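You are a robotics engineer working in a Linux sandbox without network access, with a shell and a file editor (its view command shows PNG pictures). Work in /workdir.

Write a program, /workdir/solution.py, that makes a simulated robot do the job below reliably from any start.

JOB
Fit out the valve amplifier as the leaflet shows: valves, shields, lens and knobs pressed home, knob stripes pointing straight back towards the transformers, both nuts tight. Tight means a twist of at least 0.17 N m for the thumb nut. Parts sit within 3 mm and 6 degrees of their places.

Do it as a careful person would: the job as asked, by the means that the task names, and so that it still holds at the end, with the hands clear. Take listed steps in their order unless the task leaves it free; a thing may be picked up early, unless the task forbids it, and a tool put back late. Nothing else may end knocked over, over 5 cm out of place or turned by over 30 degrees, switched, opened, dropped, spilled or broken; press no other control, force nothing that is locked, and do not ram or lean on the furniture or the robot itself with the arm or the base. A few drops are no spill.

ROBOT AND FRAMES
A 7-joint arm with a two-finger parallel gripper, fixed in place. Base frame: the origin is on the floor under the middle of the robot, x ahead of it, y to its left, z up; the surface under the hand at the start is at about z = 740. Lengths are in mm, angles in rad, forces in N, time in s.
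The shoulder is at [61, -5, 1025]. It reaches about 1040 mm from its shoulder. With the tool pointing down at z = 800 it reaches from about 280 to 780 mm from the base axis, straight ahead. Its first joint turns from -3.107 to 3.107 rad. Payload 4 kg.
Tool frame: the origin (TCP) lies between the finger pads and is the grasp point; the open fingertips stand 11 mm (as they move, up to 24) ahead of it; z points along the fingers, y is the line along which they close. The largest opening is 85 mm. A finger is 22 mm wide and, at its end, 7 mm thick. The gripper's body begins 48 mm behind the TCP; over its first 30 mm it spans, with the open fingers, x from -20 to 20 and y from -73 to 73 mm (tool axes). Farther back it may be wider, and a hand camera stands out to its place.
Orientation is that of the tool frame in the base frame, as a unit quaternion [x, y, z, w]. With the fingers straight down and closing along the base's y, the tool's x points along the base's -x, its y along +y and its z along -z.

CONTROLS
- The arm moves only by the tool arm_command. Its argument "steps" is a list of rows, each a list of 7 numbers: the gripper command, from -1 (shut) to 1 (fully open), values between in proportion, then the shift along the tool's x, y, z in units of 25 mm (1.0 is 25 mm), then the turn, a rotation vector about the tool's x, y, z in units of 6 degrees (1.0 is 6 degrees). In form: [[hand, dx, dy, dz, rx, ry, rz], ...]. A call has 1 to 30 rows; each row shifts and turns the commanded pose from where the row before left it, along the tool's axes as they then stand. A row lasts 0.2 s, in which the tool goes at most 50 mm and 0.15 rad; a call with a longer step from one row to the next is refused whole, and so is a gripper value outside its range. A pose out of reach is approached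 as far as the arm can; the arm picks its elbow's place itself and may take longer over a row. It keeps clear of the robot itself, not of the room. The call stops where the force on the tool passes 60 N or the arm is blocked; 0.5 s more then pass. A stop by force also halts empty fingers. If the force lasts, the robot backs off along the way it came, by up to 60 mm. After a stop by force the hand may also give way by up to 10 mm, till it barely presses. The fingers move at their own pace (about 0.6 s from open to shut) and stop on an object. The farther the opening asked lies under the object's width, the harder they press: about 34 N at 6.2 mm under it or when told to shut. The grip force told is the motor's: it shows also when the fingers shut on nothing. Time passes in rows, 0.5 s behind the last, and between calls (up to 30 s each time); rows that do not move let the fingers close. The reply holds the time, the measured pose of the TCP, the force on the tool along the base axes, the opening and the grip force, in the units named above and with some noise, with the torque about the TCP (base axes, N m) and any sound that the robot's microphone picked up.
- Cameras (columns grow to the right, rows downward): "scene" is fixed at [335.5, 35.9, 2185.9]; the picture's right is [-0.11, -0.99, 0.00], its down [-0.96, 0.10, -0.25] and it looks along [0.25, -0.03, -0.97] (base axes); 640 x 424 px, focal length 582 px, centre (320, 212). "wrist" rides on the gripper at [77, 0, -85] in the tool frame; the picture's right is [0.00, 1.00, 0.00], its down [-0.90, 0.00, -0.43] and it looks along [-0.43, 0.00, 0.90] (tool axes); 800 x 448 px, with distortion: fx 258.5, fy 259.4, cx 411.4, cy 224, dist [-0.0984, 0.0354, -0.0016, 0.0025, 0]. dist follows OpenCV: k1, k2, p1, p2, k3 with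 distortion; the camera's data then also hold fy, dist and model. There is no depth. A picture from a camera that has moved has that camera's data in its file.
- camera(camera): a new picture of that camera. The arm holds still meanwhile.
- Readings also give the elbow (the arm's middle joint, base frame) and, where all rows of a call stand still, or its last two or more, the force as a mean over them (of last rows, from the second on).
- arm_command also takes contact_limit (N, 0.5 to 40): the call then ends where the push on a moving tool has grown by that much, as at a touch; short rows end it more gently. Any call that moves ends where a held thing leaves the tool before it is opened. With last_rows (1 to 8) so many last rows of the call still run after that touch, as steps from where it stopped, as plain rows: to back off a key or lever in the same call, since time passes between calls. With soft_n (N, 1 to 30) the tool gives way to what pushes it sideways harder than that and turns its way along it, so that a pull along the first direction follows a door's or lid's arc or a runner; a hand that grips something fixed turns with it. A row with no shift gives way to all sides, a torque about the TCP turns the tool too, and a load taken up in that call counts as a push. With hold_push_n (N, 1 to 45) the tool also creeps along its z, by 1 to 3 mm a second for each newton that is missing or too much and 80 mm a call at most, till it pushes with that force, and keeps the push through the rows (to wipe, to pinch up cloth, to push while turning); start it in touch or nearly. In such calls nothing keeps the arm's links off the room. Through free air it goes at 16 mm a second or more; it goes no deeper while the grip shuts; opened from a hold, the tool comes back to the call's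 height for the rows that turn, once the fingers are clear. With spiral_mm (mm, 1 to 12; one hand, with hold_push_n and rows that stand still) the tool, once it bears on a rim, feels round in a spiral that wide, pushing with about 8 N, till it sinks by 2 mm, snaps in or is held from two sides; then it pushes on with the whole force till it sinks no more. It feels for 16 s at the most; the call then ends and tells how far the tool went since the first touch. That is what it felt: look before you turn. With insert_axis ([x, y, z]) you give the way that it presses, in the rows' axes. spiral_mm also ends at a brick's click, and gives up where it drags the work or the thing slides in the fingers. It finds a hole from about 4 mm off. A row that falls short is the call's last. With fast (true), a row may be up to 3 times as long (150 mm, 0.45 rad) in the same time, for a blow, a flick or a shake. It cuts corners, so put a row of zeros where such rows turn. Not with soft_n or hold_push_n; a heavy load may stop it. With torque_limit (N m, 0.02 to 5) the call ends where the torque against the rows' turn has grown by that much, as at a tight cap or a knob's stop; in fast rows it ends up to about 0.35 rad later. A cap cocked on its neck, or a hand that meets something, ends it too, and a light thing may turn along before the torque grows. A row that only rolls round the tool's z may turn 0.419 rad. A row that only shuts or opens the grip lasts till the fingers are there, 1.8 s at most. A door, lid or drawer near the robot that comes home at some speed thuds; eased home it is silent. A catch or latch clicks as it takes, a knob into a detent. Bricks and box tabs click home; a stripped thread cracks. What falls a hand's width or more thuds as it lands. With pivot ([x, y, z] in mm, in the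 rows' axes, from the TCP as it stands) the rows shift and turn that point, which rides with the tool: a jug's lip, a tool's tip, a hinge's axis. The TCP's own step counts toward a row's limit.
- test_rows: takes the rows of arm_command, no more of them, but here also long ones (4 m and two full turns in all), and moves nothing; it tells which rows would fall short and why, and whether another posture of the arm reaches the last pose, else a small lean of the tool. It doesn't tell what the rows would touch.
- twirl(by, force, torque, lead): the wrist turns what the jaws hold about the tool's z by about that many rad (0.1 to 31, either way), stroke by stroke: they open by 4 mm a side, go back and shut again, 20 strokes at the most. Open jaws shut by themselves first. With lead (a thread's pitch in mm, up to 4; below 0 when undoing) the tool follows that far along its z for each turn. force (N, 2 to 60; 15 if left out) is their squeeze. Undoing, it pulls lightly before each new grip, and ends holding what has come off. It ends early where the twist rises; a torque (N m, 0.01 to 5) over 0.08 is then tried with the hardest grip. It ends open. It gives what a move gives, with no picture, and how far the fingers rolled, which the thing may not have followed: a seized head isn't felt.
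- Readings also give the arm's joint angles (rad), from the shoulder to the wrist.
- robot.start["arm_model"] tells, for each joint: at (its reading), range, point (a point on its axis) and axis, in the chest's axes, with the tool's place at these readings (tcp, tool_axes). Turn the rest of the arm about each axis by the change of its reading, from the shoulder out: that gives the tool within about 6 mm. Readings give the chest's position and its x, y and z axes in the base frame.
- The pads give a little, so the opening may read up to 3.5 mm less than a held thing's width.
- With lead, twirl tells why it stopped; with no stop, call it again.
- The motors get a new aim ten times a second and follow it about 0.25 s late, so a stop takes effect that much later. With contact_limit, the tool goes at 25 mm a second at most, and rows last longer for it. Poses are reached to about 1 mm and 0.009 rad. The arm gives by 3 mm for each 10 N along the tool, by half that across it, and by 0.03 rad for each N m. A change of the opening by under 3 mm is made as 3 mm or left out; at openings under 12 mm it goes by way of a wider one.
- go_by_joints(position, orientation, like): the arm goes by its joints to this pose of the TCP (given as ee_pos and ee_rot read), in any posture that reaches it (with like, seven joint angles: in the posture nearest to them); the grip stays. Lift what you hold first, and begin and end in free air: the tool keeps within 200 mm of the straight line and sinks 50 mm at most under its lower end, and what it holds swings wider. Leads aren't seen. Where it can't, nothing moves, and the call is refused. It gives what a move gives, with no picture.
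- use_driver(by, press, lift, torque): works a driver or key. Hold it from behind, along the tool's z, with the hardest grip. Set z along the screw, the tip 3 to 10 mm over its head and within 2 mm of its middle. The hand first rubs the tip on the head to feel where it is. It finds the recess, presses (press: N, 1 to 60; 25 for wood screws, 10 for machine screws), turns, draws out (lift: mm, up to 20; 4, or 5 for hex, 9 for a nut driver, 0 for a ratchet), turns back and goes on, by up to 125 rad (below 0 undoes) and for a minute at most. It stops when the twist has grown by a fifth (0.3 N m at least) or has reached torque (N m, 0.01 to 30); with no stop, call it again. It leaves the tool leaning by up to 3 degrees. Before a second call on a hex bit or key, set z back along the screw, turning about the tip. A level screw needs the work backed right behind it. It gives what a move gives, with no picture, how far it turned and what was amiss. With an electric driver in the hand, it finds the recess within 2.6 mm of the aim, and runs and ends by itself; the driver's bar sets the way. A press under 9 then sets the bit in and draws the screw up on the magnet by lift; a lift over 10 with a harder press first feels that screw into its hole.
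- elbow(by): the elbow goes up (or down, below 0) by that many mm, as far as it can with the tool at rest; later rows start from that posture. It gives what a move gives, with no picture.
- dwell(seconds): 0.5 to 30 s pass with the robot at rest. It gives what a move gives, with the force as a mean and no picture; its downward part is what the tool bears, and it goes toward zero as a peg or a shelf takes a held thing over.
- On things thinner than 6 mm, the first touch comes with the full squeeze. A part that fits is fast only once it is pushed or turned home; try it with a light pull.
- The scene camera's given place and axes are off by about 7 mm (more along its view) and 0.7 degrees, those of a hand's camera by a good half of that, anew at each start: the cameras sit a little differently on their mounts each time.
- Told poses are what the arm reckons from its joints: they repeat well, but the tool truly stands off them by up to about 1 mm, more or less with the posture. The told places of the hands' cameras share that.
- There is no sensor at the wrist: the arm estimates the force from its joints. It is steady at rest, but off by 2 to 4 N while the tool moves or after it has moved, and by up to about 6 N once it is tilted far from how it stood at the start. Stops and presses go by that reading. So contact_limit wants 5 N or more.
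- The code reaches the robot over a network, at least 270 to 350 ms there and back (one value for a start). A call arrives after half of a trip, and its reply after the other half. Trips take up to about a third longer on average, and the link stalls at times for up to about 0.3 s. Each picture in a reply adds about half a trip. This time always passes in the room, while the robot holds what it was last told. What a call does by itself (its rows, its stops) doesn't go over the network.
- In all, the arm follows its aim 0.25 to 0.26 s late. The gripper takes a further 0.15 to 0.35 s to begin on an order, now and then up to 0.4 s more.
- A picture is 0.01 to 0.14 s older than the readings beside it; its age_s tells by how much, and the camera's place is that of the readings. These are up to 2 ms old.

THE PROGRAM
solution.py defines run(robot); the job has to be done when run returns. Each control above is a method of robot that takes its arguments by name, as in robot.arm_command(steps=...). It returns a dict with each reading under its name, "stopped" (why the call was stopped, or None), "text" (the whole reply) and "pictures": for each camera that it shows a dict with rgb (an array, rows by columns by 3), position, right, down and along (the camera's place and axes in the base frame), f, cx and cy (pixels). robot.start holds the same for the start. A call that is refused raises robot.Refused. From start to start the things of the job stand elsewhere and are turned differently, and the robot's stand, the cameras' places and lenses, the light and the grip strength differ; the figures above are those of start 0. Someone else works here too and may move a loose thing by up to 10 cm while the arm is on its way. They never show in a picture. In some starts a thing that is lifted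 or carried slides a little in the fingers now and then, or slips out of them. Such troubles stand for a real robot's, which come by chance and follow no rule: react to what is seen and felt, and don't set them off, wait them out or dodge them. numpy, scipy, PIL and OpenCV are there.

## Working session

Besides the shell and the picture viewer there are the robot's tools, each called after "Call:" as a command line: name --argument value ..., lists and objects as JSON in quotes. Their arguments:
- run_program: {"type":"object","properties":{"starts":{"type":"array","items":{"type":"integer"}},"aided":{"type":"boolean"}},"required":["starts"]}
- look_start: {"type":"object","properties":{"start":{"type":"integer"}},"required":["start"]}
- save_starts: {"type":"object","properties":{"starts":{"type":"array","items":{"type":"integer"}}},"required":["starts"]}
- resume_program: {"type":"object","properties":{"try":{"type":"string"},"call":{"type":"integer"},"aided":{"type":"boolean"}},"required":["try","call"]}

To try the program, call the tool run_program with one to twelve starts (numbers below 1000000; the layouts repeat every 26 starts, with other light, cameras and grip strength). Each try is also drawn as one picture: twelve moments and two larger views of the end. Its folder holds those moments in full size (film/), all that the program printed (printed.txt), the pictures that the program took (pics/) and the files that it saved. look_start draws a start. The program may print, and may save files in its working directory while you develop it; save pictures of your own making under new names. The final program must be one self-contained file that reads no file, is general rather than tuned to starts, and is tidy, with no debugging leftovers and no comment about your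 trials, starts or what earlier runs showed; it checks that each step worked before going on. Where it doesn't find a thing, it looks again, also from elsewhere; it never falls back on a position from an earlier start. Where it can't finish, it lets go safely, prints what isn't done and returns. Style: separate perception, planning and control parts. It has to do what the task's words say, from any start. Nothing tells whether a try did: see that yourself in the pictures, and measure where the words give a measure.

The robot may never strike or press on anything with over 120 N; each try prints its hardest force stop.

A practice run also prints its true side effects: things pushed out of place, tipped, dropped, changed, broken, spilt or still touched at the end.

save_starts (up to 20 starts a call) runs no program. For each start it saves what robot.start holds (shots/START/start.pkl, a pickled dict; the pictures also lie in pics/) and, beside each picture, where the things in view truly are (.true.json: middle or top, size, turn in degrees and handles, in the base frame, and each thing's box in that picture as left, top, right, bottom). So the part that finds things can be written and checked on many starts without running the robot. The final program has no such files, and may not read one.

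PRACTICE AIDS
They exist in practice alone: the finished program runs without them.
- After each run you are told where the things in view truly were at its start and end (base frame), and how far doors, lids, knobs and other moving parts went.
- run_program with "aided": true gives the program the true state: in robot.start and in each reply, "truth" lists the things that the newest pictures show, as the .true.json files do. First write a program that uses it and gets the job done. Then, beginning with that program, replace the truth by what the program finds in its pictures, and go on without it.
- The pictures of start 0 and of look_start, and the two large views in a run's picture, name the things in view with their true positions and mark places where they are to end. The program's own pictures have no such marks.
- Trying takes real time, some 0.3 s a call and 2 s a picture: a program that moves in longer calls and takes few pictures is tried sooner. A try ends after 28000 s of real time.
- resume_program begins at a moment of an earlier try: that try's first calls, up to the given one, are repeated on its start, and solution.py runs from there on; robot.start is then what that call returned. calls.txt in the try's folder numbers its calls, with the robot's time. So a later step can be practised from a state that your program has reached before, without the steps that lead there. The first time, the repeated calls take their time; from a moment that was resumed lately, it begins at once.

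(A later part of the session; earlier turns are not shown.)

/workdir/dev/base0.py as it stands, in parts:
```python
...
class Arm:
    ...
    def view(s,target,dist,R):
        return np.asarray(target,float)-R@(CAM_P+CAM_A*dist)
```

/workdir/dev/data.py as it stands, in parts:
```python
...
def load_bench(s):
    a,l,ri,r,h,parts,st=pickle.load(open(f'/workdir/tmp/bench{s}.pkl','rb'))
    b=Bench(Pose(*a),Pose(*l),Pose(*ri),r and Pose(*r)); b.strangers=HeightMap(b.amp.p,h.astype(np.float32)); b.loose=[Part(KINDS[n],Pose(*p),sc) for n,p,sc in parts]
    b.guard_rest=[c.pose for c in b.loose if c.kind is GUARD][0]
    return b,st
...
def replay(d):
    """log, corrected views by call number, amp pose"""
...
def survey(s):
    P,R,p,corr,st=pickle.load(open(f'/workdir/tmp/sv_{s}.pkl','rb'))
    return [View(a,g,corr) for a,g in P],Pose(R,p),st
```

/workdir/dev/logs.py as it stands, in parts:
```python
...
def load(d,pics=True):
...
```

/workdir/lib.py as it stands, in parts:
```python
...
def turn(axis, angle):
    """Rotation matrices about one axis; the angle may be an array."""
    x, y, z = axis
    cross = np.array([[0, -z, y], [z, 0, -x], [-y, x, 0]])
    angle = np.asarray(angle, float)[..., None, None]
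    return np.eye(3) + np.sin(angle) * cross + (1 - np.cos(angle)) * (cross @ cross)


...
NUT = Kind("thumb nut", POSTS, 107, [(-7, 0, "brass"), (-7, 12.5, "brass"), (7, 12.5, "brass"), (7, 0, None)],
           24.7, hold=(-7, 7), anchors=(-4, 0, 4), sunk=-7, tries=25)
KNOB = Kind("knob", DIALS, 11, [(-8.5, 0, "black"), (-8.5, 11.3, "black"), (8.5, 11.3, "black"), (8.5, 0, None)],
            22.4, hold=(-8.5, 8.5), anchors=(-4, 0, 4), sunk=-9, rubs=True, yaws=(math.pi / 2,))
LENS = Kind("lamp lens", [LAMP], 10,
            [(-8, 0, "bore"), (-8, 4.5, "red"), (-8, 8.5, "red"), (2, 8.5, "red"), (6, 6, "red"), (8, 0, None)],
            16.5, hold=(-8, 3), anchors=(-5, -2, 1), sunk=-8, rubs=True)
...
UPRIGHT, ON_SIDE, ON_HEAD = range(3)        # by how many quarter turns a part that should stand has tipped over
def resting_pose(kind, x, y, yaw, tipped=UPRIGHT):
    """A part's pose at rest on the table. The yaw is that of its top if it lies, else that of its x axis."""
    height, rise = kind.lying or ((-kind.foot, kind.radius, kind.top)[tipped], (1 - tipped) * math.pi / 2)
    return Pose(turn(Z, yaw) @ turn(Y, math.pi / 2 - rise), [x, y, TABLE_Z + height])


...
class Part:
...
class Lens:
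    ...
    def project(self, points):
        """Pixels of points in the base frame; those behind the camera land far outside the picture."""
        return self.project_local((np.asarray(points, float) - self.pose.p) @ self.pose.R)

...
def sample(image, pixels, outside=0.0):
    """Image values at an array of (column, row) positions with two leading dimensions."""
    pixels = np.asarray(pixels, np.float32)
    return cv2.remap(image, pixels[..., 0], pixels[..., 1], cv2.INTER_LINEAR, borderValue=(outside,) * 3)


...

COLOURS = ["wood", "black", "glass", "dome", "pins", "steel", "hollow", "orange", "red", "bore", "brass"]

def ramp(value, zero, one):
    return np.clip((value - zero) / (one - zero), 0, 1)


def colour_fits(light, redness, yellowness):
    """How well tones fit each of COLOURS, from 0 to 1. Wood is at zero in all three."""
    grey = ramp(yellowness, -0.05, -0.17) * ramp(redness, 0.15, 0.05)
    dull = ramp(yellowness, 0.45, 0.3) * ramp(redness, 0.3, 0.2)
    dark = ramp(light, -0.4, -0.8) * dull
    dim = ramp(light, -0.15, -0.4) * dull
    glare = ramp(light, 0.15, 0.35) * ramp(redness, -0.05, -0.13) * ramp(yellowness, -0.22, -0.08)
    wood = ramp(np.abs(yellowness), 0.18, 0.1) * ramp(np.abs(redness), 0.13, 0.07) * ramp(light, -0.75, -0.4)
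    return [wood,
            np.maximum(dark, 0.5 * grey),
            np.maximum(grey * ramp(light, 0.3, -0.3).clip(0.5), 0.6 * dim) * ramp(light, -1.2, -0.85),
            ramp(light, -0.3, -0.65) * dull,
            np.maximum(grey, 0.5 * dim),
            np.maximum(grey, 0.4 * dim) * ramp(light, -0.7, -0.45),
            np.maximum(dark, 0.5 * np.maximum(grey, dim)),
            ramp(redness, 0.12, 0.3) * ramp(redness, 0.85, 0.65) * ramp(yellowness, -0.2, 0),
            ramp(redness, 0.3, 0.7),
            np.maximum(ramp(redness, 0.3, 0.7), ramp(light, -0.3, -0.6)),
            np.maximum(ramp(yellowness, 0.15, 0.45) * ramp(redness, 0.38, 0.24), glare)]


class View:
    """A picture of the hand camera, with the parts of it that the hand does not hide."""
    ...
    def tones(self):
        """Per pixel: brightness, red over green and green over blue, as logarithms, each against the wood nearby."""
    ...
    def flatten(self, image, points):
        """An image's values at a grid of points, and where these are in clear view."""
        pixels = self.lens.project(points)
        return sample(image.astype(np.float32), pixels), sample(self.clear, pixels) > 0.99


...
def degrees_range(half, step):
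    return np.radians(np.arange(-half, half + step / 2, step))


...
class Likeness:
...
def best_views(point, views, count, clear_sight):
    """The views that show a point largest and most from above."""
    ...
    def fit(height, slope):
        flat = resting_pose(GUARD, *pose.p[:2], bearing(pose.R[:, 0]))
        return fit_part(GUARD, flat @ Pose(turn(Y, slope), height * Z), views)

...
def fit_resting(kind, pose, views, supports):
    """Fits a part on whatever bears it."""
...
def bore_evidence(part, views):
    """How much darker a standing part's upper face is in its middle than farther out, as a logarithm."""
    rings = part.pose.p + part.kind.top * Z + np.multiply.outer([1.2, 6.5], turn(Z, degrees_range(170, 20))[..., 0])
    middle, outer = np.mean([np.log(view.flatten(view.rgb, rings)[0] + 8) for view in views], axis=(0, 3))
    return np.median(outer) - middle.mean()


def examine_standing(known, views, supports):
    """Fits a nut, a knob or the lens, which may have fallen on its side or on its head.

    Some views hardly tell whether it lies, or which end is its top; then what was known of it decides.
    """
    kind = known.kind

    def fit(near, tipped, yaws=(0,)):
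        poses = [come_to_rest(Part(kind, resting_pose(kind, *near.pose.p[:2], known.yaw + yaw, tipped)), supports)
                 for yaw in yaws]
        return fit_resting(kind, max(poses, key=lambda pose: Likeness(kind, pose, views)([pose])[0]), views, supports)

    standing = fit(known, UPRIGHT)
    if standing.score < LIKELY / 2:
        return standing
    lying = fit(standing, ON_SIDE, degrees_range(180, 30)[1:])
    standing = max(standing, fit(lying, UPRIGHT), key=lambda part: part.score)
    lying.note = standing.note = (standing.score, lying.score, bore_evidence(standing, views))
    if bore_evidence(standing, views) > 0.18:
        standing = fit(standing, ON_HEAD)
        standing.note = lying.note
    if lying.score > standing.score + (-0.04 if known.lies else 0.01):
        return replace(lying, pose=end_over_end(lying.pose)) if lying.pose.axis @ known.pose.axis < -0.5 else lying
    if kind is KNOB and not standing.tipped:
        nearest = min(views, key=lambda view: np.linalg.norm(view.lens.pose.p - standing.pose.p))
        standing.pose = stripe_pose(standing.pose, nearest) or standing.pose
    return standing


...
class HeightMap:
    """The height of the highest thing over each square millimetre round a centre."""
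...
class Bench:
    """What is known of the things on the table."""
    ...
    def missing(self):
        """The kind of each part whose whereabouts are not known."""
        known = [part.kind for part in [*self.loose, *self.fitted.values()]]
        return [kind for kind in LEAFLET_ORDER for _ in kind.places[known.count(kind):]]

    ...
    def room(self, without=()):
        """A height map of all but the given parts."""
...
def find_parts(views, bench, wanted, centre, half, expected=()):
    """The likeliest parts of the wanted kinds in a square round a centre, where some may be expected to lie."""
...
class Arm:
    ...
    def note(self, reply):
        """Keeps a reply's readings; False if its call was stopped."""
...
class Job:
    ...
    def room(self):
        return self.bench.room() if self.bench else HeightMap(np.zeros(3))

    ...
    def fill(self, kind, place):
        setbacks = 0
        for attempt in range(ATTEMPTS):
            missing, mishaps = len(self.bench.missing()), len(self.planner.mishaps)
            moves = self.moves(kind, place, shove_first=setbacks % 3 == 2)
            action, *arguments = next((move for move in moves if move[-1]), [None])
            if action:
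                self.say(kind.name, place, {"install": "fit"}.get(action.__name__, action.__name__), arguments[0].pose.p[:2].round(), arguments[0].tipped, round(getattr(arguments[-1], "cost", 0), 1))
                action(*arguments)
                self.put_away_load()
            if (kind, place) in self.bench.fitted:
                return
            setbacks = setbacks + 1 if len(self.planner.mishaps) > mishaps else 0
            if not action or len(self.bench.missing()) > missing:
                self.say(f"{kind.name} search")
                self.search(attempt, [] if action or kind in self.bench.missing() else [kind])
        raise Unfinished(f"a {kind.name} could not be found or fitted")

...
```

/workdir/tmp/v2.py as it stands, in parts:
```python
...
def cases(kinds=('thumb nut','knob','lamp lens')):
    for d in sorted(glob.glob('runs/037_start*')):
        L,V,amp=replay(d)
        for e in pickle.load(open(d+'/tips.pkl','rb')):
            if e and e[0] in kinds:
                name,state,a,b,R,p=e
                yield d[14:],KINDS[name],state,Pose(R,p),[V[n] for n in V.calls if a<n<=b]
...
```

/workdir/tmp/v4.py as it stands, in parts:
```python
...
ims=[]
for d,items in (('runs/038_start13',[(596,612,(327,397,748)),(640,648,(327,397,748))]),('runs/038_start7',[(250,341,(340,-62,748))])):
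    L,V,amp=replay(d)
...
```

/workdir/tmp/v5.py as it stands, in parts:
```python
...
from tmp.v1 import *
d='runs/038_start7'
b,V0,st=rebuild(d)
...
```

```bash
cd /workdir && export OMP_NUM_THREADS=1 && cat > tmp/v6.py <<'EOF'
import sys; sys.path.insert(0,'.')
from tmp.v1 import *
def ring(v,p,rs):
    t=v.tones(); pts=np.array(p,float)+np.multiply.outer(rs,turn(Z,degrees_range(170,20))[...,0])
    px=v.lens.project(pts)
    return [ (np.median(sample(t,px)[i],axis=0).round(2), np.median(sample(v.rgb,px)[i],axis=0).round()) for i in range(len(rs))]
L,V,amp=replay('runs/038_start13')
for n in (602,604,608,610,644,646): print(n,*ring(V[n],(327,397,756),[1.5,6.5,14]))
for n in V.calls:
    if 362<n<=367 or 100<n<=105: print('knob',n,*ring(V[n],(435,-233,757) if n>300 else (565,-211,757),[7,16]))
L,V,amp=replay('runs/038_start7')
for n in (252,254,258,317,321): print(n,*ring(V[n],(340,-62,757),[7,16]))
EOF
python tmp/v6.py; grep -h -A1 "^[0-9]* knob.*fit" runs/03[02368]*/say.txt | grep seen | awk '{print $3}' | sort -n | head -30 | tr '\n' ' '; echo; grep -h -A1 "^[0-9]* lamp.*fit" runs/03[02368]*/say.txt | grep seen | awk '{print $3}' | sort -n | head -30 | tr '\n' ' '; echo;  grep -h -A1 "^[0-9]* thumb.*fit" runs/03[02368]*/say.txt | grep seen | awk '{print $3}' | sort -n | head -30 | tr '\n' ' '
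```

```text
602 (array([-0.33,  0.23, -0.34], dtype=float32), array([181., 111., 100.])) (array([-0.13,  0.31, -0.27], dtype=float32), array([243., 135., 114.])) (array([ 0.04, -0.  , -0.04], dtype=float32), array([241., 188., 124.]))
604 (array([-0.33,  0.17, -0.34], dtype=float32), array([178., 114., 104.])) (array([-0.16,  0.4 , -0.31], dtype=float32), array([254., 129., 114.])) (array([ 0.04, -0.  , -0.03], dtype=float32), array([248., 193., 127.]))
608 (array([-0.75,  0.26, -0.33], dtype=float32), array([122.,  72.,  64.])) (array([-0.43,  0.54, -0.24], dtype=float32), array([218.,  95.,  78.])) (array([-0.09,  0.01, -0.02], dtype=float32), array([219., 169., 110.]))
610 (array([-0.26,  0.01, -0.33], dtype=float32), array([176., 140., 127.])) (array([ 0.15, -0.06, -0.33], dtype=float32), array([255., 216., 195.])) (array([-0.04,  0.02, -0.02], dtype=float32), array([239., 186., 120.]))
644 (array([-0.34,  0.25, -0.34], dtype=float32), array([182., 109.,  98.])) (array([-0.14,  0.3 , -0.26], dtype=float32), array([240., 135., 114.])) (array([ 0.01, -0.  , -0.03], dtype=float32), array([236., 184., 121.]))
646 (array([-0.37,  0.16, -0.33], dtype=float32), array([168., 109., 100.])) (array([-0.16,  0.41, -0.3 ], dtype=float32), array([253., 127., 113.])) (array([ 0.01,  0.  , -0.02], dtype=float32), array([236., 184., 120.]))
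knob 103 (array([-0.64, -0.2 , -0.35], dtype=float32), array([68., 63., 57.])) (array([-0.08, -0.01, -0.05], dtype=float32), array([152., 116.,  76.]))
knob 105 (array([-0.49, -0.21, -0.36], dtype=float32), array([68., 65., 58.])) (array([ 0.07, -0.02, -0.05], dtype=float32), array([154., 116.,  76.]))
knob 365 (array([-0.33, -0.21, -0.34], dtype=float32), array([86., 82., 73.])) (array([ 0.1 , -0.02, -0.06], dtype=float32), array([168., 130.,  89.]))
knob 367 (array([-0.31, -0.21, -0.34], dtype=float32), array([89., 84., 77.])) (array([ 0.15, -0.02, -0.06], dtype=float32), array([180., 138.,  94.]))
252 (array([-1.06, -0.2 , -0.36], dtype=float32), array([34., 33., 28.])) (array([-0.09,  0.02,  0.01], dtype=float32), array([138., 103.,  61.]))
254 (array([-0.7 , -0.18, -0.34], dtype=float32), array([66., 64., 57.])) (array([-0.08,  0.  , -0.01], dtype=float32), array([164., 128.,  82.]))
258 (array([-0.59, -0.19, -0.34], dtype=float32), array([65., 62., 56.])) (array([-0.09,  0.  , -0.03], dtype=float32), array([144., 111.,  71.]))
317 (array([-0.4 , -0.18, -0.33], dtype=float32), array([95., 91., 83.])) (array([-0.04, -0.01, -0.05], dtype=float32), array([170., 137.,  91.]))
321 (array([-0.91, -0.19, -0.35], dtype=float32), array([46., 43., 38.])) (array([-0.13,  0.02, -0.01], dtype=float32), array([142., 106.,  63.]))
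0.50 0.54 0.54 0.54 0.55 0.56 0.56 0.56 0.56 0.56 0.56 0.57 0.57 0.57 0.57 0.57 0.57 0.58 0.58 0.58 0.58 0.59 0.59 0.60 0.60 0.61 0.61 0.61 0.62 0.62 
0.66 0.67 0.68 0.69 0.69 0.70 0.70 0.70 0.72 0.72 0.72 0.72 0.73 0.74 0.74 0.74 0.75 0.75 0.75 0.76 0.76 0.76 0.76 0.77 0.77 0.77 0.78 0.78 0.81 
0.44 0.45 0.47 0.71 0.73 0.74 0.74 0.74 0.74 0.75 0.76 0.77 0.77 0.77 0.77 0.78 0.78 0.78 0.78 0.79 0.79 0.79 0.80 0.80 0.81 0.81 0.82 0.82 0.82 0.83 
```

```bash
cd /workdir && export OMP_NUM_THREADS=1 && python - <<'EOF'
from dev.ed import sub
sub('b1_view.py','''COLOURS = ["wood", "black", "glass",''','''COLOURS = ["wood", "black", "sheen", "glass",''')
sub('b1_view.py','''            np.maximum(dark, 0.5 * grey),
''','''            np.maximum(dark, 0.5 * grey),
            np.maximum(dark, grey * ramp(light, 0.2, -0.4).clip(0.5)),
''')
sub('b1_view.py','''            ramp(redness, 0.3, 0.7),
            np.maximum(ramp(redness, 0.3, 0.7), ramp(light, -0.3, -0.6)),
''','''            red,
            np.maximum(red, dark + grey).clip(0, 1),
''')
sub('b1_view.py','''    wood = ramp(np.abs(yellowness), 0.18, 0.1)''','''    red = np.maximum(ramp(redness, 0.3, 0.7), ramp(redness, 0.1, 0.3) * ramp(yellowness, -0.15, -0.25))
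    wood = ramp(np.abs(yellowness), 0.18, 0.1)''')
sub('b1_view.py','''np.maximum(red, dark + grey).clip(0, 1),''','''np.maximum(red, ramp(light, -0.2, -0.5)),''')
sub('a3_parts.py','''[(-8.5, 0, "black"), (-8.5, 11.3, "black"), (8.5, 11.3, "black"), (8.5, 0, None)]''','''[(-8.5, 0, "sheen"), (-8.5, 11.3, "black"), (8.5, 11.3, "sheen"), (8.5, 0, None)]''')
EOF
dev/build.sh lib.py; cat tmp/v3.py; cat > tmp/s8.py <<'EOF'
import sys; sys.path.insert(0,'.')
from dev.data import *
for s in map(int,sys.argv[1:]):
    V,amp,st=survey(s); old,_=load_bench(s)
    b=Bench(amp,old.leaflet,old.riser,old.rack)
    parts=find_parts(V,b,b.missing()+[KNOB,LENS,NUT],amp.p,640)
    o=[]
    for c in parts:
        m=[q for q in old.loose if q.kind is c.kind and np.linalg.norm(q.pose.p-c.pose.p)<6]
        if not m: o.append(f'EXTRA {c.kind.name} {c.score:.2f} {c.pose.p.round()}')
        elif c.tipped: o.append(f'TIPPED {c.kind.name} {np.round(c.note,2)}')
    print(s,len(parts),[f'{min(c.score for c in parts if c.kind is k):.2f}' for k in (KNOB,LENS,NUT)],'lying-up max %.2f'%max(c.note[1]-c.note[0] for c in parts if c.note),'bore max %.2f'%max(c.note[2] for c in parts if c.note),o,flush=True)
EOF
(python tmp/s8.py $(seq 0 12) > tmp/s8a.txt 2>&1 &); python tmp/s8.py $(seq 13 25); sleep 5; cat tmp/s8a.txt
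```

```text
import sys,glob,time; sys.path.insert(0,'.')
from dev.data import *
from tmp.v2 import cases
import collections
res=collections.defaultdict(list); sup=HeightMap(np.array([600,0,0])); rng=np.random.default_rng(0); t0=time.time(); n=0
for s,k,state,pose,views in cases():
    if len(views)>5: views=views[:5]
    for tag,vs in (('over',views[:3]),('close',views[-2:]),('prior',views[-2:])):
        if tag!='over' and len(views)<5: continue
        known=Part(k,resting_pose(k,*(pose.p[:2]+rng.uniform(-2,2,2)),rng.uniform(-3,3)))
        if tag=='prior':
            if state!=1: continue
            known=Part(k,pose.shifted([*rng.uniform(-2,2,2),0]))
        p=examine_standing(known,vs,sup); n+=1
        a,b,e=p.note
        ang=math.degrees(math.asin(abs(np.cross(p.pose.axis,pose.axis)[2]))) if state==1 else 0
        res[k.name,state,tag].append((b-a,e,max(a,b),ang,p.tipped!=state))
print((time.time()-t0)/n)
for key,v in sorted(res.items()):
    a=np.array(v); print(key,len(v),'side-up %.2f..%.2f'%(a[:,0].min(),a[:,0].max()),'bore %.2f..%.2f'%(a[:,1].min(),a[:,1].max()),'score %.2f..%.2f'%(a[:,2].min(),a[:,2].max()),'wrong',a[:,4].sum(),np.sort(a[:,3])[-3:].round() if key[1]==1 else '')
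13 18 ['0.84', '0.73', '0.51'] lying-up max -0.02 bore max 0.16 ['EXTRA thumb nut 0.51 [527. 545. 747.]']
14 18 ['0.86', '0.71', '0.49'] lying-up max -0.02 bore max 0.10 ['EXTRA thumb nut 0.49 [576. 545. 747.]']
15 18 ['0.80', '0.58', '0.49'] lying-up max 0.01 bore max 0.35 ['TIPPED lamp lens [0.61 0.58 0.35]', 'EXTRA thumb nut 0.49 [575. 396. 747.]']
16 18 ['0.78', '0.70', '0.52'] lying-up max 0.02 bore max 0.50 ['TIPPED lamp lens [0.73 0.7  0.5 ]', 'EXTRA thumb nut 0.52 [526. 190. 752.]']
17 18 ['0.85', '0.72', '0.50'] lying-up max 0.00 bore max 0.28 ['TIPPED lamp lens [0.75 0.72 0.28]', 'EXTRA thumb nut 0.50 [577. 443. 747.]']
18 18 ['0.84', '0.70', '0.50'] lying-up max -0.02 bore max 0.32 ['TIPPED lamp lens [0.72 0.7  0.32]', 'EXTRA thumb nut 0.50 [527. 394. 747.]']
19 18 ['0.76', '0.73', '0.52'] lying-up max 0.00 bore max 0.15 ['EXTRA thumb nut 0.52 [627. 595. 747.]']
20 18 ['0.84', '0.70', '0.49'] lying-up max -0.01 bore max 0.17 ['EXTRA thumb nut 0.49 [527. 544. 747.]']
21 18 ['0.85', '0.68', '0.51'] lying-up max 0.01 bore max 0.27 ['TIPPED lamp lens [0.71 0.68 0.27]', 'EXTRA thumb nut 0.51 [626. 541. 752.]']
22 18 ['0.85', '0.67', '0.49'] lying-up max -0.02 bore max 0.20 ['TIPPED lamp lens [0.69 0.67 0.2 ]', 'EXTRA thumb nut 0.49 [576. 494. 747.]']
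23 18 ['0.81', '0.67', '0.53'] lying-up max 0.01 bore max 0.51 ['TIPPED lamp lens [0.7  0.67 0.51]', 'EXTRA thumb nut 0.53 [677. 546. 747.]']
24 18 ['0.83', '0.70', '0.50'] lying-up max -0.03 bore max 0.45 ['TIPPED lamp lens [0.73 0.7  0.45]', 'EXTRA thumb nut 0.50 [527. 294. 747.]']
25 18 ['0.84', '0.65', '0.51'] lying-up max 0.03 bore max 0.49 ['TIPPED lamp lens [0.69 0.65 0.49]', 'EXTRA thumb nut 0.51 [575. 491. 752.]']
0 18 ['0.84', '0.72', '0.51'] lying-up max 0.02 bore max 0.38 ['TIPPED lamp lens [0.74 0.72 0.38]', 'EXTRA thumb nut 0.51 [625. 540. 752.]']
1 18 ['0.86', '0.69', '0.50'] lying-up max 0.00 bore max 0.38 ['TIPPED lamp lens [0.72 0.69 0.38]', 'EXTRA thumb nut 0.50 [625. 495. 747.]']
2 18 ['0.86', '0.71', '0.50'] lying-up max -0.01 bore max 0.21 ['TIPPED lamp lens [0.71 0.71 0.21]', 'EXTRA thumb nut 0.50 [574. 494. 747.]']
3 18 ['0.85', '0.72', '0.50'] lying-up max -0.02 bore max 0.28 ['TIPPED lamp lens [0.76 0.72 0.28]', 'EXTRA thumb nut 0.50 [576. 493. 747.]']
4 18 ['0.83', '0.70', '0.49'] lying-up max 0.01 bore max 0.16 ['EXTRA thumb nut 0.49 [577. 495. 747.]']
5 18 ['0.80', '0.72', '0.50'] lying-up max -0.03 bore max 0.44 ['TIPPED lamp lens [0.75 0.72 0.44]', 'EXTRA thumb nut 0.50 [526. 294. 747.]']
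6 18 ['0.87', '0.77', '0.51'] lying-up max -0.03 bore max 0.03 ['EXTRA thumb nut 0.51 [529. 494. 747.]']
7 18 ['0.87', '0.70', '0.52'] lying-up max 0.01 bore max 0.01 ['EXTRA thumb nut 0.52 [523. 541. 752.]']
8 18 ['0.85', '0.72', '0.50'] lying-up max 0.01 bore max 0.32 ['TIPPED lamp lens [0.75 0.72 0.32]', 'EXTRA thumb nut 0.50 [628. 444. 747.]']
9 18 ['0.87', '0.74', '0.50'] lying-up max -0.02 bore max 0.12 ['EXTRA thumb nut 0.50 [577. 543. 747.]']
10 18 ['0.86', '0.72', '0.50'] lying-up max -0.00 bore max 0.14 ['EXTRA thumb nut 0.50 [626. 393. 747.]']
11 18 ['0.83', '0.68', '0.50'] lying-up max -0.03 bore max 0.45 ['TIPPED lamp lens [0.71 0.68 0.45]', 'EXTRA thumb nut 0.50 [528. 294. 747.]']
12 18 ['0.84', '0.67', '0.49'] lying-up max -0.01 bore max 0.38 ['TIPPED lamp lens [0.69 0.67 0.38]', 'EXTRA thumb nut 0.49 [792. -23. 747.]']
```

```bash
cd /workdir && export OMP_NUM_THREADS=1 && cat tmp/v2.py | head -40; cat > tmp/v7.py <<'EOF'
# collects (kind, true state, pose, views) cases for the standing parts and stores light-weight crops
import sys,glob,pickle; sys.path.insert(0,'.')
from dev.data import *
from tmp.v2 import cases
def light(v):
    return (v.picture,v.opening,np.r_[v.lens.error.p,Rotation.from_matrix(v.lens.error.R).as_rotvec()])
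out=[]
for s in range(26):
    V,amp,st=survey(s); b,_=load_bench(s); room=b.room(without=b.loose)
    for p in b.loose:
        if not p.kind.long and (p.kind is LENS or s%3==0):
            out.append((f'sv{s}',p.kind.name,0,'survey',p.pose.p,[light(v) for v in best_views(p.pose.p,V,4,room.clear_sight)]))
pickle.dump(out,open('tmp/st_cases.pkl','wb')); print(len(out))
EOF
python tmp/v7.py; ls -la tmp/st_cases.pkl
```

```text
import sys,glob; sys.path.insert(0,'.')
from dev.data import *
from tmp.v1 import crop
def cases(kinds=('thumb nut','knob','lamp lens')):
    for d in sorted(glob.glob('runs/037_start*')):
        L,V,amp=replay(d)
        for e in pickle.load(open(d+'/tips.pkl','rb')):
            if e and e[0] in kinds:
                name,state,a,b,R,p=e
                yield d[14:],KINDS[name],state,Pose(R,p),[V[n] for n in V.calls if a<n<=b]
if __name__=='__main__':
    ims=[]; sel=sys.argv[2].split(',')
    for s,k,state,pose,views in cases([sys.argv[1]]):
        if str(state) not in sel: continue
        row=[crop(v,pose.p,18,120) for v in (views[:1]+views[2:3]+views[-2:])]
        cv2.putText(row[0],f'{s} st{state} n{len(views)}',(2,12),0,.45,(255,255,255),1); ims+=row
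    mont(ims,12)
80
-rw-r--r-- 1 agent agent 170007077 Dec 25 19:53 tmp/st_cases.pkl
```

```bash
cd /workdir && export OMP_NUM_THREADS=1 && cat > tmp/v8.py <<'EOF'
import sys,glob,pickle,collections; sys.path.insert(0,'.')
from dev.data import *
from tmp.v2 import cases
from tmp.v1 import crop
sup=HeightMap(np.array([600,0,0]))
def allcases():
    for tag,k,state,how,p,vs in pickle.load(open('tmp/st_cases.pkl','rb')):
        yield tag,KINDS[k],state,how,p,[View(*v) for v in vs]
    for s,k,state,pose,views in cases():
        views=views[:5]
        yield s,k,state,'over',pose.p,views[:3]
        if len(views)==5: yield s,k,state,'close',pose.p,views[-2:]
    L,V,amp=replay('runs/038_start13')
    for a,b,how in ((596,604,'close'),(605,612,'over'),(640,646,'close'),(647,655,'over'),(738,744,'close'),(745,753,'over')):
        yield '38-13',LENS,2,how,np.array([327,397,748.]),[V[n] for n in V.calls if a<=n<=b]
if __name__=='__main__':
  res=collections.defaultdict(list); ims=[]
  for tag,k,state,how,p,views in allcases():
    if state==1: continue
    st=fit_resting(k,resting_pose(k,*p[:2],0,UPRIGHT),views,sup); hd=fit_resting(k,resting_pose(k,*st.pose.p[:2],0,ON_HEAD),views,sup)
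    def ev(part,radii,ch,agg=np.mean):
        rings=part.pose.p+k.top*Z+np.multiply.outer(radii,turn(Z,degrees_range(170,20))[...,0])
        L=np.array([np.log(v.flatten(v.rgb,rings)[0]+8)[...,ch] for v in views]).mean(axis=3)
        return agg(np.median(L[:,1],axis=1)-L[:,0].mean(axis=1))
    res[k.name,state,how].append((bore_evidence(st,views),ev(st,[1.2,6.5],[0]),ev(hd,[1.2,6.5],[0]),ev(st,[1.2,5.8],[0]),st.score,hd.score))
  for key,v in sorted(res.items()):
    a=np.array(v); print(key,len(v),*['%.2f..%.2f '%(x.min(),x.max()) for x in a.T])
EOF
python tmp/v8.py
```

```text
('knob', 0, 'close') 8 -0.87..-0.47  -0.88..-0.48  -0.88..-0.48  -0.89..-0.47  0.85..0.90  0.86..0.90 
('knob', 0, 'over') 15 -1.02..-0.57  -1.00..-0.55  -1.00..-0.55  -1.01..-0.56  0.85..0.90  0.85..0.90 
('knob', 0, 'survey') 36 -1.29..-0.59  -1.22..-0.58  -1.22..-0.58  -1.23..-0.59  0.80..0.88  0.80..0.88 
('knob', 2, 'close') 8 0.34..0.56  0.34..0.55  0.34..0.55  0.34..0.56  0.90..0.95  0.90..0.95 
('knob', 2, 'over') 8 0.65..1.04  0.63..0.97  0.63..0.97  0.63..0.97  0.91..0.93  0.91..0.93 
('lamp lens', 0, 'close') 4 -0.60..-0.43  -0.27..-0.23  -0.26..-0.22  -0.22..-0.19  0.73..0.79  0.73..0.77 
('lamp lens', 0, 'over') 8 -0.27..0.11  -0.19..-0.08  -0.24..-0.14  -0.18..-0.09  0.69..0.75  0.66..0.71 
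('lamp lens', 0, 'survey') 26 0.01..0.51  -0.10..0.06  -0.22..-0.10  -0.11..0.06  0.61..0.77  0.54..0.67 
('lamp lens', 2, 'close') 3 0.09..0.18  0.15..0.31  0.15..0.32  0.15..0.31  0.52..0.56  0.53..0.58 
('lamp lens', 2, 'over') 7 0.38..0.79  0.46..0.59  0.46..0.60  0.43..0.57  0.34..0.65  0.37..0.71 
('thumb nut', 0, 'close') 8 -0.02..0.01  -0.01..0.01  -0.01..0.01  -0.01..0.01  0.75..0.93  0.75..0.93 
('thumb nut', 0, 'over') 13 -0.01..0.02  -0.01..0.02  -0.01..0.02  -0.01..0.02  0.84..0.90  0.84..0.90 
('thumb nut', 0, 'survey') 18 -0.02..0.04  -0.01..0.02  -0.01..0.02  -0.01..0.02  0.77..0.90  0.77..0.90 
('thumb nut', 2, 'close') 5 0.24..0.64  0.04..0.45  0.04..0.45  0.04..0.45  0.53..0.76  0.53..0.76 
('thumb nut', 2, 'over') 6 0.62..1.21  0.45..0.89  0.45..0.89  0.44..0.89  0.59..0.84  0.59..0.84 
```

```bash
cd /workdir && export OMP_NUM_THREADS=1 && python - <<'EOF'
from dev.ed import sub
sub('b2_parts.py','''    """How much darker a standing part's upper face is in its middle than farther out, as a logarithm."""
    rings = part.pose.p + part.kind.top * Z + np.multiply.outer([1.2, 6.5], turn(Z, degrees_range(170, 20))[..., 0])
    middle, outer = np.mean([np.log(view.flatten(view.rgb, rings)[0] + 8) for view in views], axis=(0, 3))
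    return np.median(outer) - middle.mean()
''','''    """How much darker a standing part's upper face is in its middle than farther out, as a logarithm.

    The lens is judged in red alone, in which its dome is as bright as the table.
    """
    rings = part.pose.p + part.kind.top * Z + np.multiply.outer([1.2, 6.5], turn(Z, degrees_range(170, 20))[..., 0])
    lights = np.log([view.flatten(view.rgb, rings)[0] + 8 for view in views])[..., :1 if part.kind is LENS else 3]
    middle, outer = lights.mean(axis=(0, 3))
    return np.median(outer) - middle.mean()
''')
sub('b2_parts.py','''    lying.note = standing.note = (standing.score, lying.score, bore_evidence(standing, views))
    if bore_evidence(standing, views) > 0.18:
        standing = fit(standing, ON_HEAD)
        standing.note = lying.note
''','''    on_head = fit(standing, ON_HEAD)
    if bore_evidence(on_head, views) > 0.1:
        standing = on_head
    lying.note = standing.note = (standing.score, lying.score, bore_evidence(on_head, views))
''')
EOF
dev/build.sh lib.py; cat > tmp/v9.py <<'EOF'
import sys; sys.path.insert(0,'.')
from tmp.v8 import *
res=collections.defaultdict(list); rng=np.random.default_rng(0)
for tag,k,state,how,p,views in allcases():
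    if len(sys.argv)>1 and k is not LENS: continue
    for _ in range(2):
        known=Part(k,resting_pose(k,*(p[:2]+rng.uniform(-2,2,2)),rng.uniform(-3,3)))
        r=examine_standing(known,views,sup); a,b,e=r.note or (r.score,0,0)
        res[k.name,state,how].append((b-a,e,max(a,b),r.tipped!=state))
for key,v in sorted(res.items()):
    a=np.array(v); print(key,len(v),'side-up %.2f..%.2f'%(a[:,0].min(),a[:,0].max()),'bore %.2f..%.2f'%(a[:,1].min(),a[:,1].max()),'score %.2f..%.2f'%(a[:,2].min(),a[:,2].max()),'wrong',a[:,3].sum())
EOF
python tmp/v9.py; grep -h -A1 "^[0-9]* lamp" runs/038*/say.txt | grep -v search | grep -v "^--" | head -60
```

```text
('knob', 0, 'close') 16 side-up -0.42..-0.19 bore -0.87..-0.47 score 0.86..0.90 wrong 0.0
('knob', 0, 'over') 30 side-up -0.24..-0.11 bore -1.02..-0.57 score 0.85..0.90 wrong 0.0
('knob', 0, 'survey') 72 side-up -0.22..-0.09 bore -1.30..-0.59 score 0.80..0.88 wrong 0.0
('knob', 1, 'close') 32 side-up -0.02..0.08 bore -0.50..-0.06 score 0.84..0.94 wrong 6.0
('knob', 1, 'over') 32 side-up 0.02..0.07 bore -0.43..-0.13 score 0.86..0.90 wrong 0.0
('knob', 2, 'close') 16 side-up -0.50..-0.31 bore 0.34..0.56 score 0.90..0.95 wrong 0.0
('knob', 2, 'over') 16 side-up -0.26..-0.10 bore 0.66..1.04 score 0.91..0.93 wrong 0.0
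('lamp lens', 0, 'close') 8 side-up -0.05..-0.02 bore -0.26..-0.22 score 0.73..0.79 wrong 0.0
('lamp lens', 0, 'over') 16 side-up -0.04..0.00 bore -0.22..-0.15 score 0.69..0.75 wrong 0.0
('lamp lens', 0, 'survey') 52 side-up -0.05..-0.00 bore -0.23..-0.10 score 0.60..0.77 wrong 0.0
('lamp lens', 1, 'close') 8 side-up -0.01..0.03 bore -0.16..-0.13 score 0.76..0.83 wrong 2.0
('lamp lens', 1, 'over') 8 side-up 0.01..0.05 bore -0.21..-0.15 score 0.67..0.74 wrong 0.0
('lamp lens', 2, 'close') 6 side-up -0.04..-0.02 bore 0.15..0.32 score 0.53..0.58 wrong 0.0
('lamp lens', 2, 'over') 14 side-up -0.04..-0.01 bore 0.46..0.61 score 0.37..0.71 wrong 0.0
('thumb nut', 0, 'close') 16 side-up -0.29..-0.19 bore -0.02..0.01 score 0.75..0.93 wrong 0.0
('thumb nut', 0, 'over') 26 side-up -0.24..-0.19 bore -0.01..0.02 score 0.84..0.90 wrong 0.0
('thumb nut', 0, 'survey') 36 side-up -0.21..-0.12 bore -0.02..0.04 score 0.77..0.90 wrong 0.0
('thumb nut', 1, 'close') 20 side-up 0.18..0.24 bore -1.03..-0.45 score 0.72..0.88 wrong 0.0
('thumb nut', 1, 'over') 24 side-up 0.12..0.17 bore -0.91..-0.32 score 0.67..0.81 wrong 0.0
('thumb nut', 2, 'close') 10 side-up -0.19..-0.03 bore 0.24..0.66 score 0.53..0.76 wrong 0.0
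('thumb nut', 2, 'over') 12 side-up -0.21..-0.14 bore 0.62..1.21 score 0.59..0.84 wrong 0.0
454 lamp lens (124, -85) fetch [ 447. -390.] 2 6.2
459   seen 0.64 moved 0.1 0 [0.49 0.48 0.35]
473 lamp lens (124, -85) fetch [495. 201.] 1 7.8
479   seen 0.60 moved 14.4 21 [ 0.59  0.6  -0.99]
488 lamp lens (124, -85) fetch [484. 209.] 1 3.6
492   seen 0.56 moved 2.6 3 [0.53 0.56 0.55]
505 lamp lens (124, -85) fetch [495. 201.] 1 8.0
510   seen 0.82 moved 1.5 1 [0.81 0.82 0.43]
524 lamp lens (124, -85) fit [ 495. -199.] 0 3.9
530   seen 0.74 moved 2.0 180 [0.72 0.72 0.6 ]
539 lamp lens (124, -85) fetch [ 496. -197.] 2 6.4
543   seen 0.20 moved 0.5 180 None
552 lamp lens (124, -85) fetch [ 496. -197.] 2 6.4
556   seen 0.18 moved 0.2 180 None
565 lamp lens (124, -85) fetch [ 496. -197.] 2 6.4
569   seen 0.17 moved 0.3 180 None
578 lamp lens (124, -85) fetch [ 496. -197.] 2 6.6
582   seen 0.34 moved 0.3 0 [0.24 0.24 0.24]
591 lamp lens (124, -85) fetch [ 496. -197.] 2 6.8
595   seen 0.50 moved 0.0 0 [0.35 0.34 0.31]
609 lamp lens (124, -85) fetch [495. 201.] 1 7.9
615   seen 0.67 moved 5.8 3 [ 0.66  0.67 -0.05]
629 lamp lens (124, -85) fit [495. 201.] 0 3.9
635   seen 0.76 moved 2.7 0 [ 0.76  0.73 -0.4 ]
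636 lamp lens (124, -85) fetch [ 444. -506.] 2 6.3
641   seen 0.68 moved 0.4 0 [0.57 0.54 0.4 ]
656 lamp lens (124, -85) fetch [495. 205.] 1 7.8
662   seen 0.76 moved 2.8 1 [ 0.72  0.76 -0.6 ]
676 lamp lens (124, -85) fit [495. 205.] 0 3.9
681   seen 0.76 moved 0.9 0 [ 0.76  0.74 -0.32]
599 lamp lens (124, -85) fetch [327. 397.] 2 6.3
604   seen 0.14 moved 1.1 180 None
642 lamp lens (124, -85) fetch [327. 397.] 2 6.5
646   seen 0.14 moved 1.0 180 None
740 lamp lens (124, -85) fetch [327. 398.] 2 6.5
744   seen 0.12 moved 1.2 180 None
838 lamp lens (124, -85) fetch [327. 397.] 2 6.6
842   seen 0.08 moved 1.0 180 None
936 lamp lens (124, -85) fetch [327. 397.] 2 6.8
941   seen 0.12 moved 0.8 180 None
1035 lamp lens (124, -85) fetch [327. 398.] 2 6.8
1040   seen 0.06 moved 1.1 180 None
1134 lamp lens (124, -85) fetch [327. 397.] 2 6.8
1139   seen 0.18 moved 0.6 180 None
peak MB 423
496 lamp lens (124, -85) fetch [415. 476.] 2 6.3
501   seen 0.45 moved 0.2 0 [0.28 0.28 0.27]
515 lamp lens (124, -85) fetch [455. 270.] 1 7.8
521   seen 0.68 moved 11.6 96 [ 0.67  0.68 -0.57]
523 lamp lens (124, -85) fetch [454. 282.] 1 3.6
527   seen 0.68 moved 0.6 0 [0.67 0.68 0.27]
540 lamp lens (124, -85) fetch [455. 270.] 1 7.5
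545   seen 0.64 moved 1.7 91 [ 0.61  0.64 -0.88]
547 lamp lens (124, -85) fetch [454. 271.] 1 10.2
552   seen 0.70 moved 4.2 1 [0.7  0.7  0.27]
566 lamp lens (124, -85) fit [ 455. -270.] 0 3.9
572   seen 0.72 moved 3.2 0 [0.72 0.7  0.06]
```

```bash
cd /workdir && export OMP_NUM_THREADS=1 && python - <<'EOF'
from dev.ed import sub
sub('b2_parts.py','(-0.04 if known.lies else 0.01)','(-0.03 if known.lies else 0.01)')
sub('e_job.py','''            if not action or len(self.bench.missing()) > missing:
''','''            if not action or len(self.bench.missing()) > missing or attempt % 6 == 5:
''')
EOF
dev/build.sh lib.py; rm -rf tmp/src_039; cp -r src tmp/src_039; (python tmp/s8.py $(seq 0 12) > tmp/s8a.txt 2>&1 &); python tmp/s8.py $(seq 13 25) | cut -c1-150; sleep 8; cut -c1-150 tmp/s8a.txt; dev/build.sh solution.py dev/wrap.py; rm tmp/st_cases.pkl
```

```text
13 18 ['0.84', '0.73', '0.51'] lying-up max -0.02 bore max 0.01 ['EXTRA thumb nut 0.51 [527. 545. 747.]']
14 18 ['0.86', '0.71', '0.49'] lying-up max -0.02 bore max -0.00 ['EXTRA thumb nut 0.49 [576. 545. 747.]']
15 18 ['0.80', '0.61', '0.49'] lying-up max 0.01 bore max 0.02 ['EXTRA thumb nut 0.49 [575. 396. 747.]']
16 18 ['0.78', '0.73', '0.52'] lying-up max 0.02 bore max 0.01 ['EXTRA thumb nut 0.52 [526. 190. 752.]']
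17 18 ['0.85', '0.75', '0.50'] lying-up max 0.00 bore max -0.00 ['EXTRA thumb nut 0.50 [577. 443. 747.]']
18 18 ['0.84', '0.72', '0.50'] lying-up max -0.02 bore max 0.00 ['EXTRA thumb nut 0.50 [527. 394. 747.]']
19 18 ['0.76', '0.73', '0.52'] lying-up max 0.00 bore max 0.04 ['EXTRA thumb nut 0.52 [627. 595. 747.]']
20 18 ['0.84', '0.70', '0.49'] lying-up max -0.01 bore max 0.01 ['EXTRA thumb nut 0.49 [527. 544. 747.]']
21 18 ['0.85', '0.71', '0.51'] lying-up max 0.01 bore max -0.01 ['EXTRA thumb nut 0.51 [626. 541. 752.]']
22 18 ['0.85', '0.69', '0.49'] lying-up max -0.02 bore max -0.00 ['EXTRA thumb nut 0.49 [576. 494. 747.]']
23 18 ['0.81', '0.70', '0.53'] lying-up max 0.01 bore max 0.01 ['EXTRA thumb nut 0.53 [677. 546. 747.]']
24 18 ['0.83', '0.73', '0.50'] lying-up max -0.03 bore max 0.04 ['EXTRA thumb nut 0.50 [527. 294. 747.]']
25 18 ['0.84', '0.69', '0.51'] lying-up max 0.03 bore max 0.01 ['EXTRA thumb nut 0.51 [575. 491. 752.]']
0 18 ['0.84', '0.74', '0.51'] lying-up max 0.02 bore max 0.02 ['EXTRA thumb nut 0.51 [625. 540. 752.]']
1 18 ['0.86', '0.72', '0.50'] lying-up max 0.00 bore max 0.01 ['EXTRA thumb nut 0.50 [625. 495. 747.]']
2 18 ['0.86', '0.71', '0.50'] lying-up max -0.01 bore max 0.01 ['EXTRA thumb nut 0.50 [574. 494. 747.]']
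3 18 ['0.85', '0.76', '0.50'] lying-up max -0.02 bore max 0.00 ['EXTRA thumb nut 0.50 [576. 493. 747.]']
4 18 ['0.83', '0.70', '0.49'] lying-up max 0.01 bore max 0.02 ['EXTRA thumb nut 0.49 [577. 495. 747.]']
5 18 ['0.80', '0.75', '0.50'] lying-up max -0.03 bore max 0.01 ['EXTRA thumb nut 0.50 [526. 294. 747.]']
6 18 ['0.87', '0.77', '0.51'] lying-up max -0.03 bore max 0.02 ['EXTRA thumb nut 0.51 [529. 494. 747.]']
7 18 ['0.87', '0.70', '0.52'] lying-up max 0.01 bore max 0.01 ['EXTRA thumb nut 0.52 [523. 541. 752.]']
8 18 ['0.85', '0.75', '0.50'] lying-up max 0.01 bore max 0.00 ['EXTRA thumb nut 0.50 [628. 444. 747.]']
9 18 ['0.87', '0.74', '0.50'] lying-up max -0.02 bore max 0.00 ['EXTRA thumb nut 0.50 [577. 543. 747.]']
10 18 ['0.86', '0.72', '0.50'] lying-up max -0.00 bore max 0.02 ['EXTRA thumb nut 0.50 [626. 393. 747.]']
11 18 ['0.83', '0.71', '0.50'] lying-up max -0.03 bore max 0.00 ['EXTRA thumb nut 0.50 [528. 294. 747.]']
12 18 ['0.84', '0.69', '0.49'] lying-up max -0.01 bore max -0.00 ['EXTRA thumb nut 0.49 [792. -23. 747.]']
```

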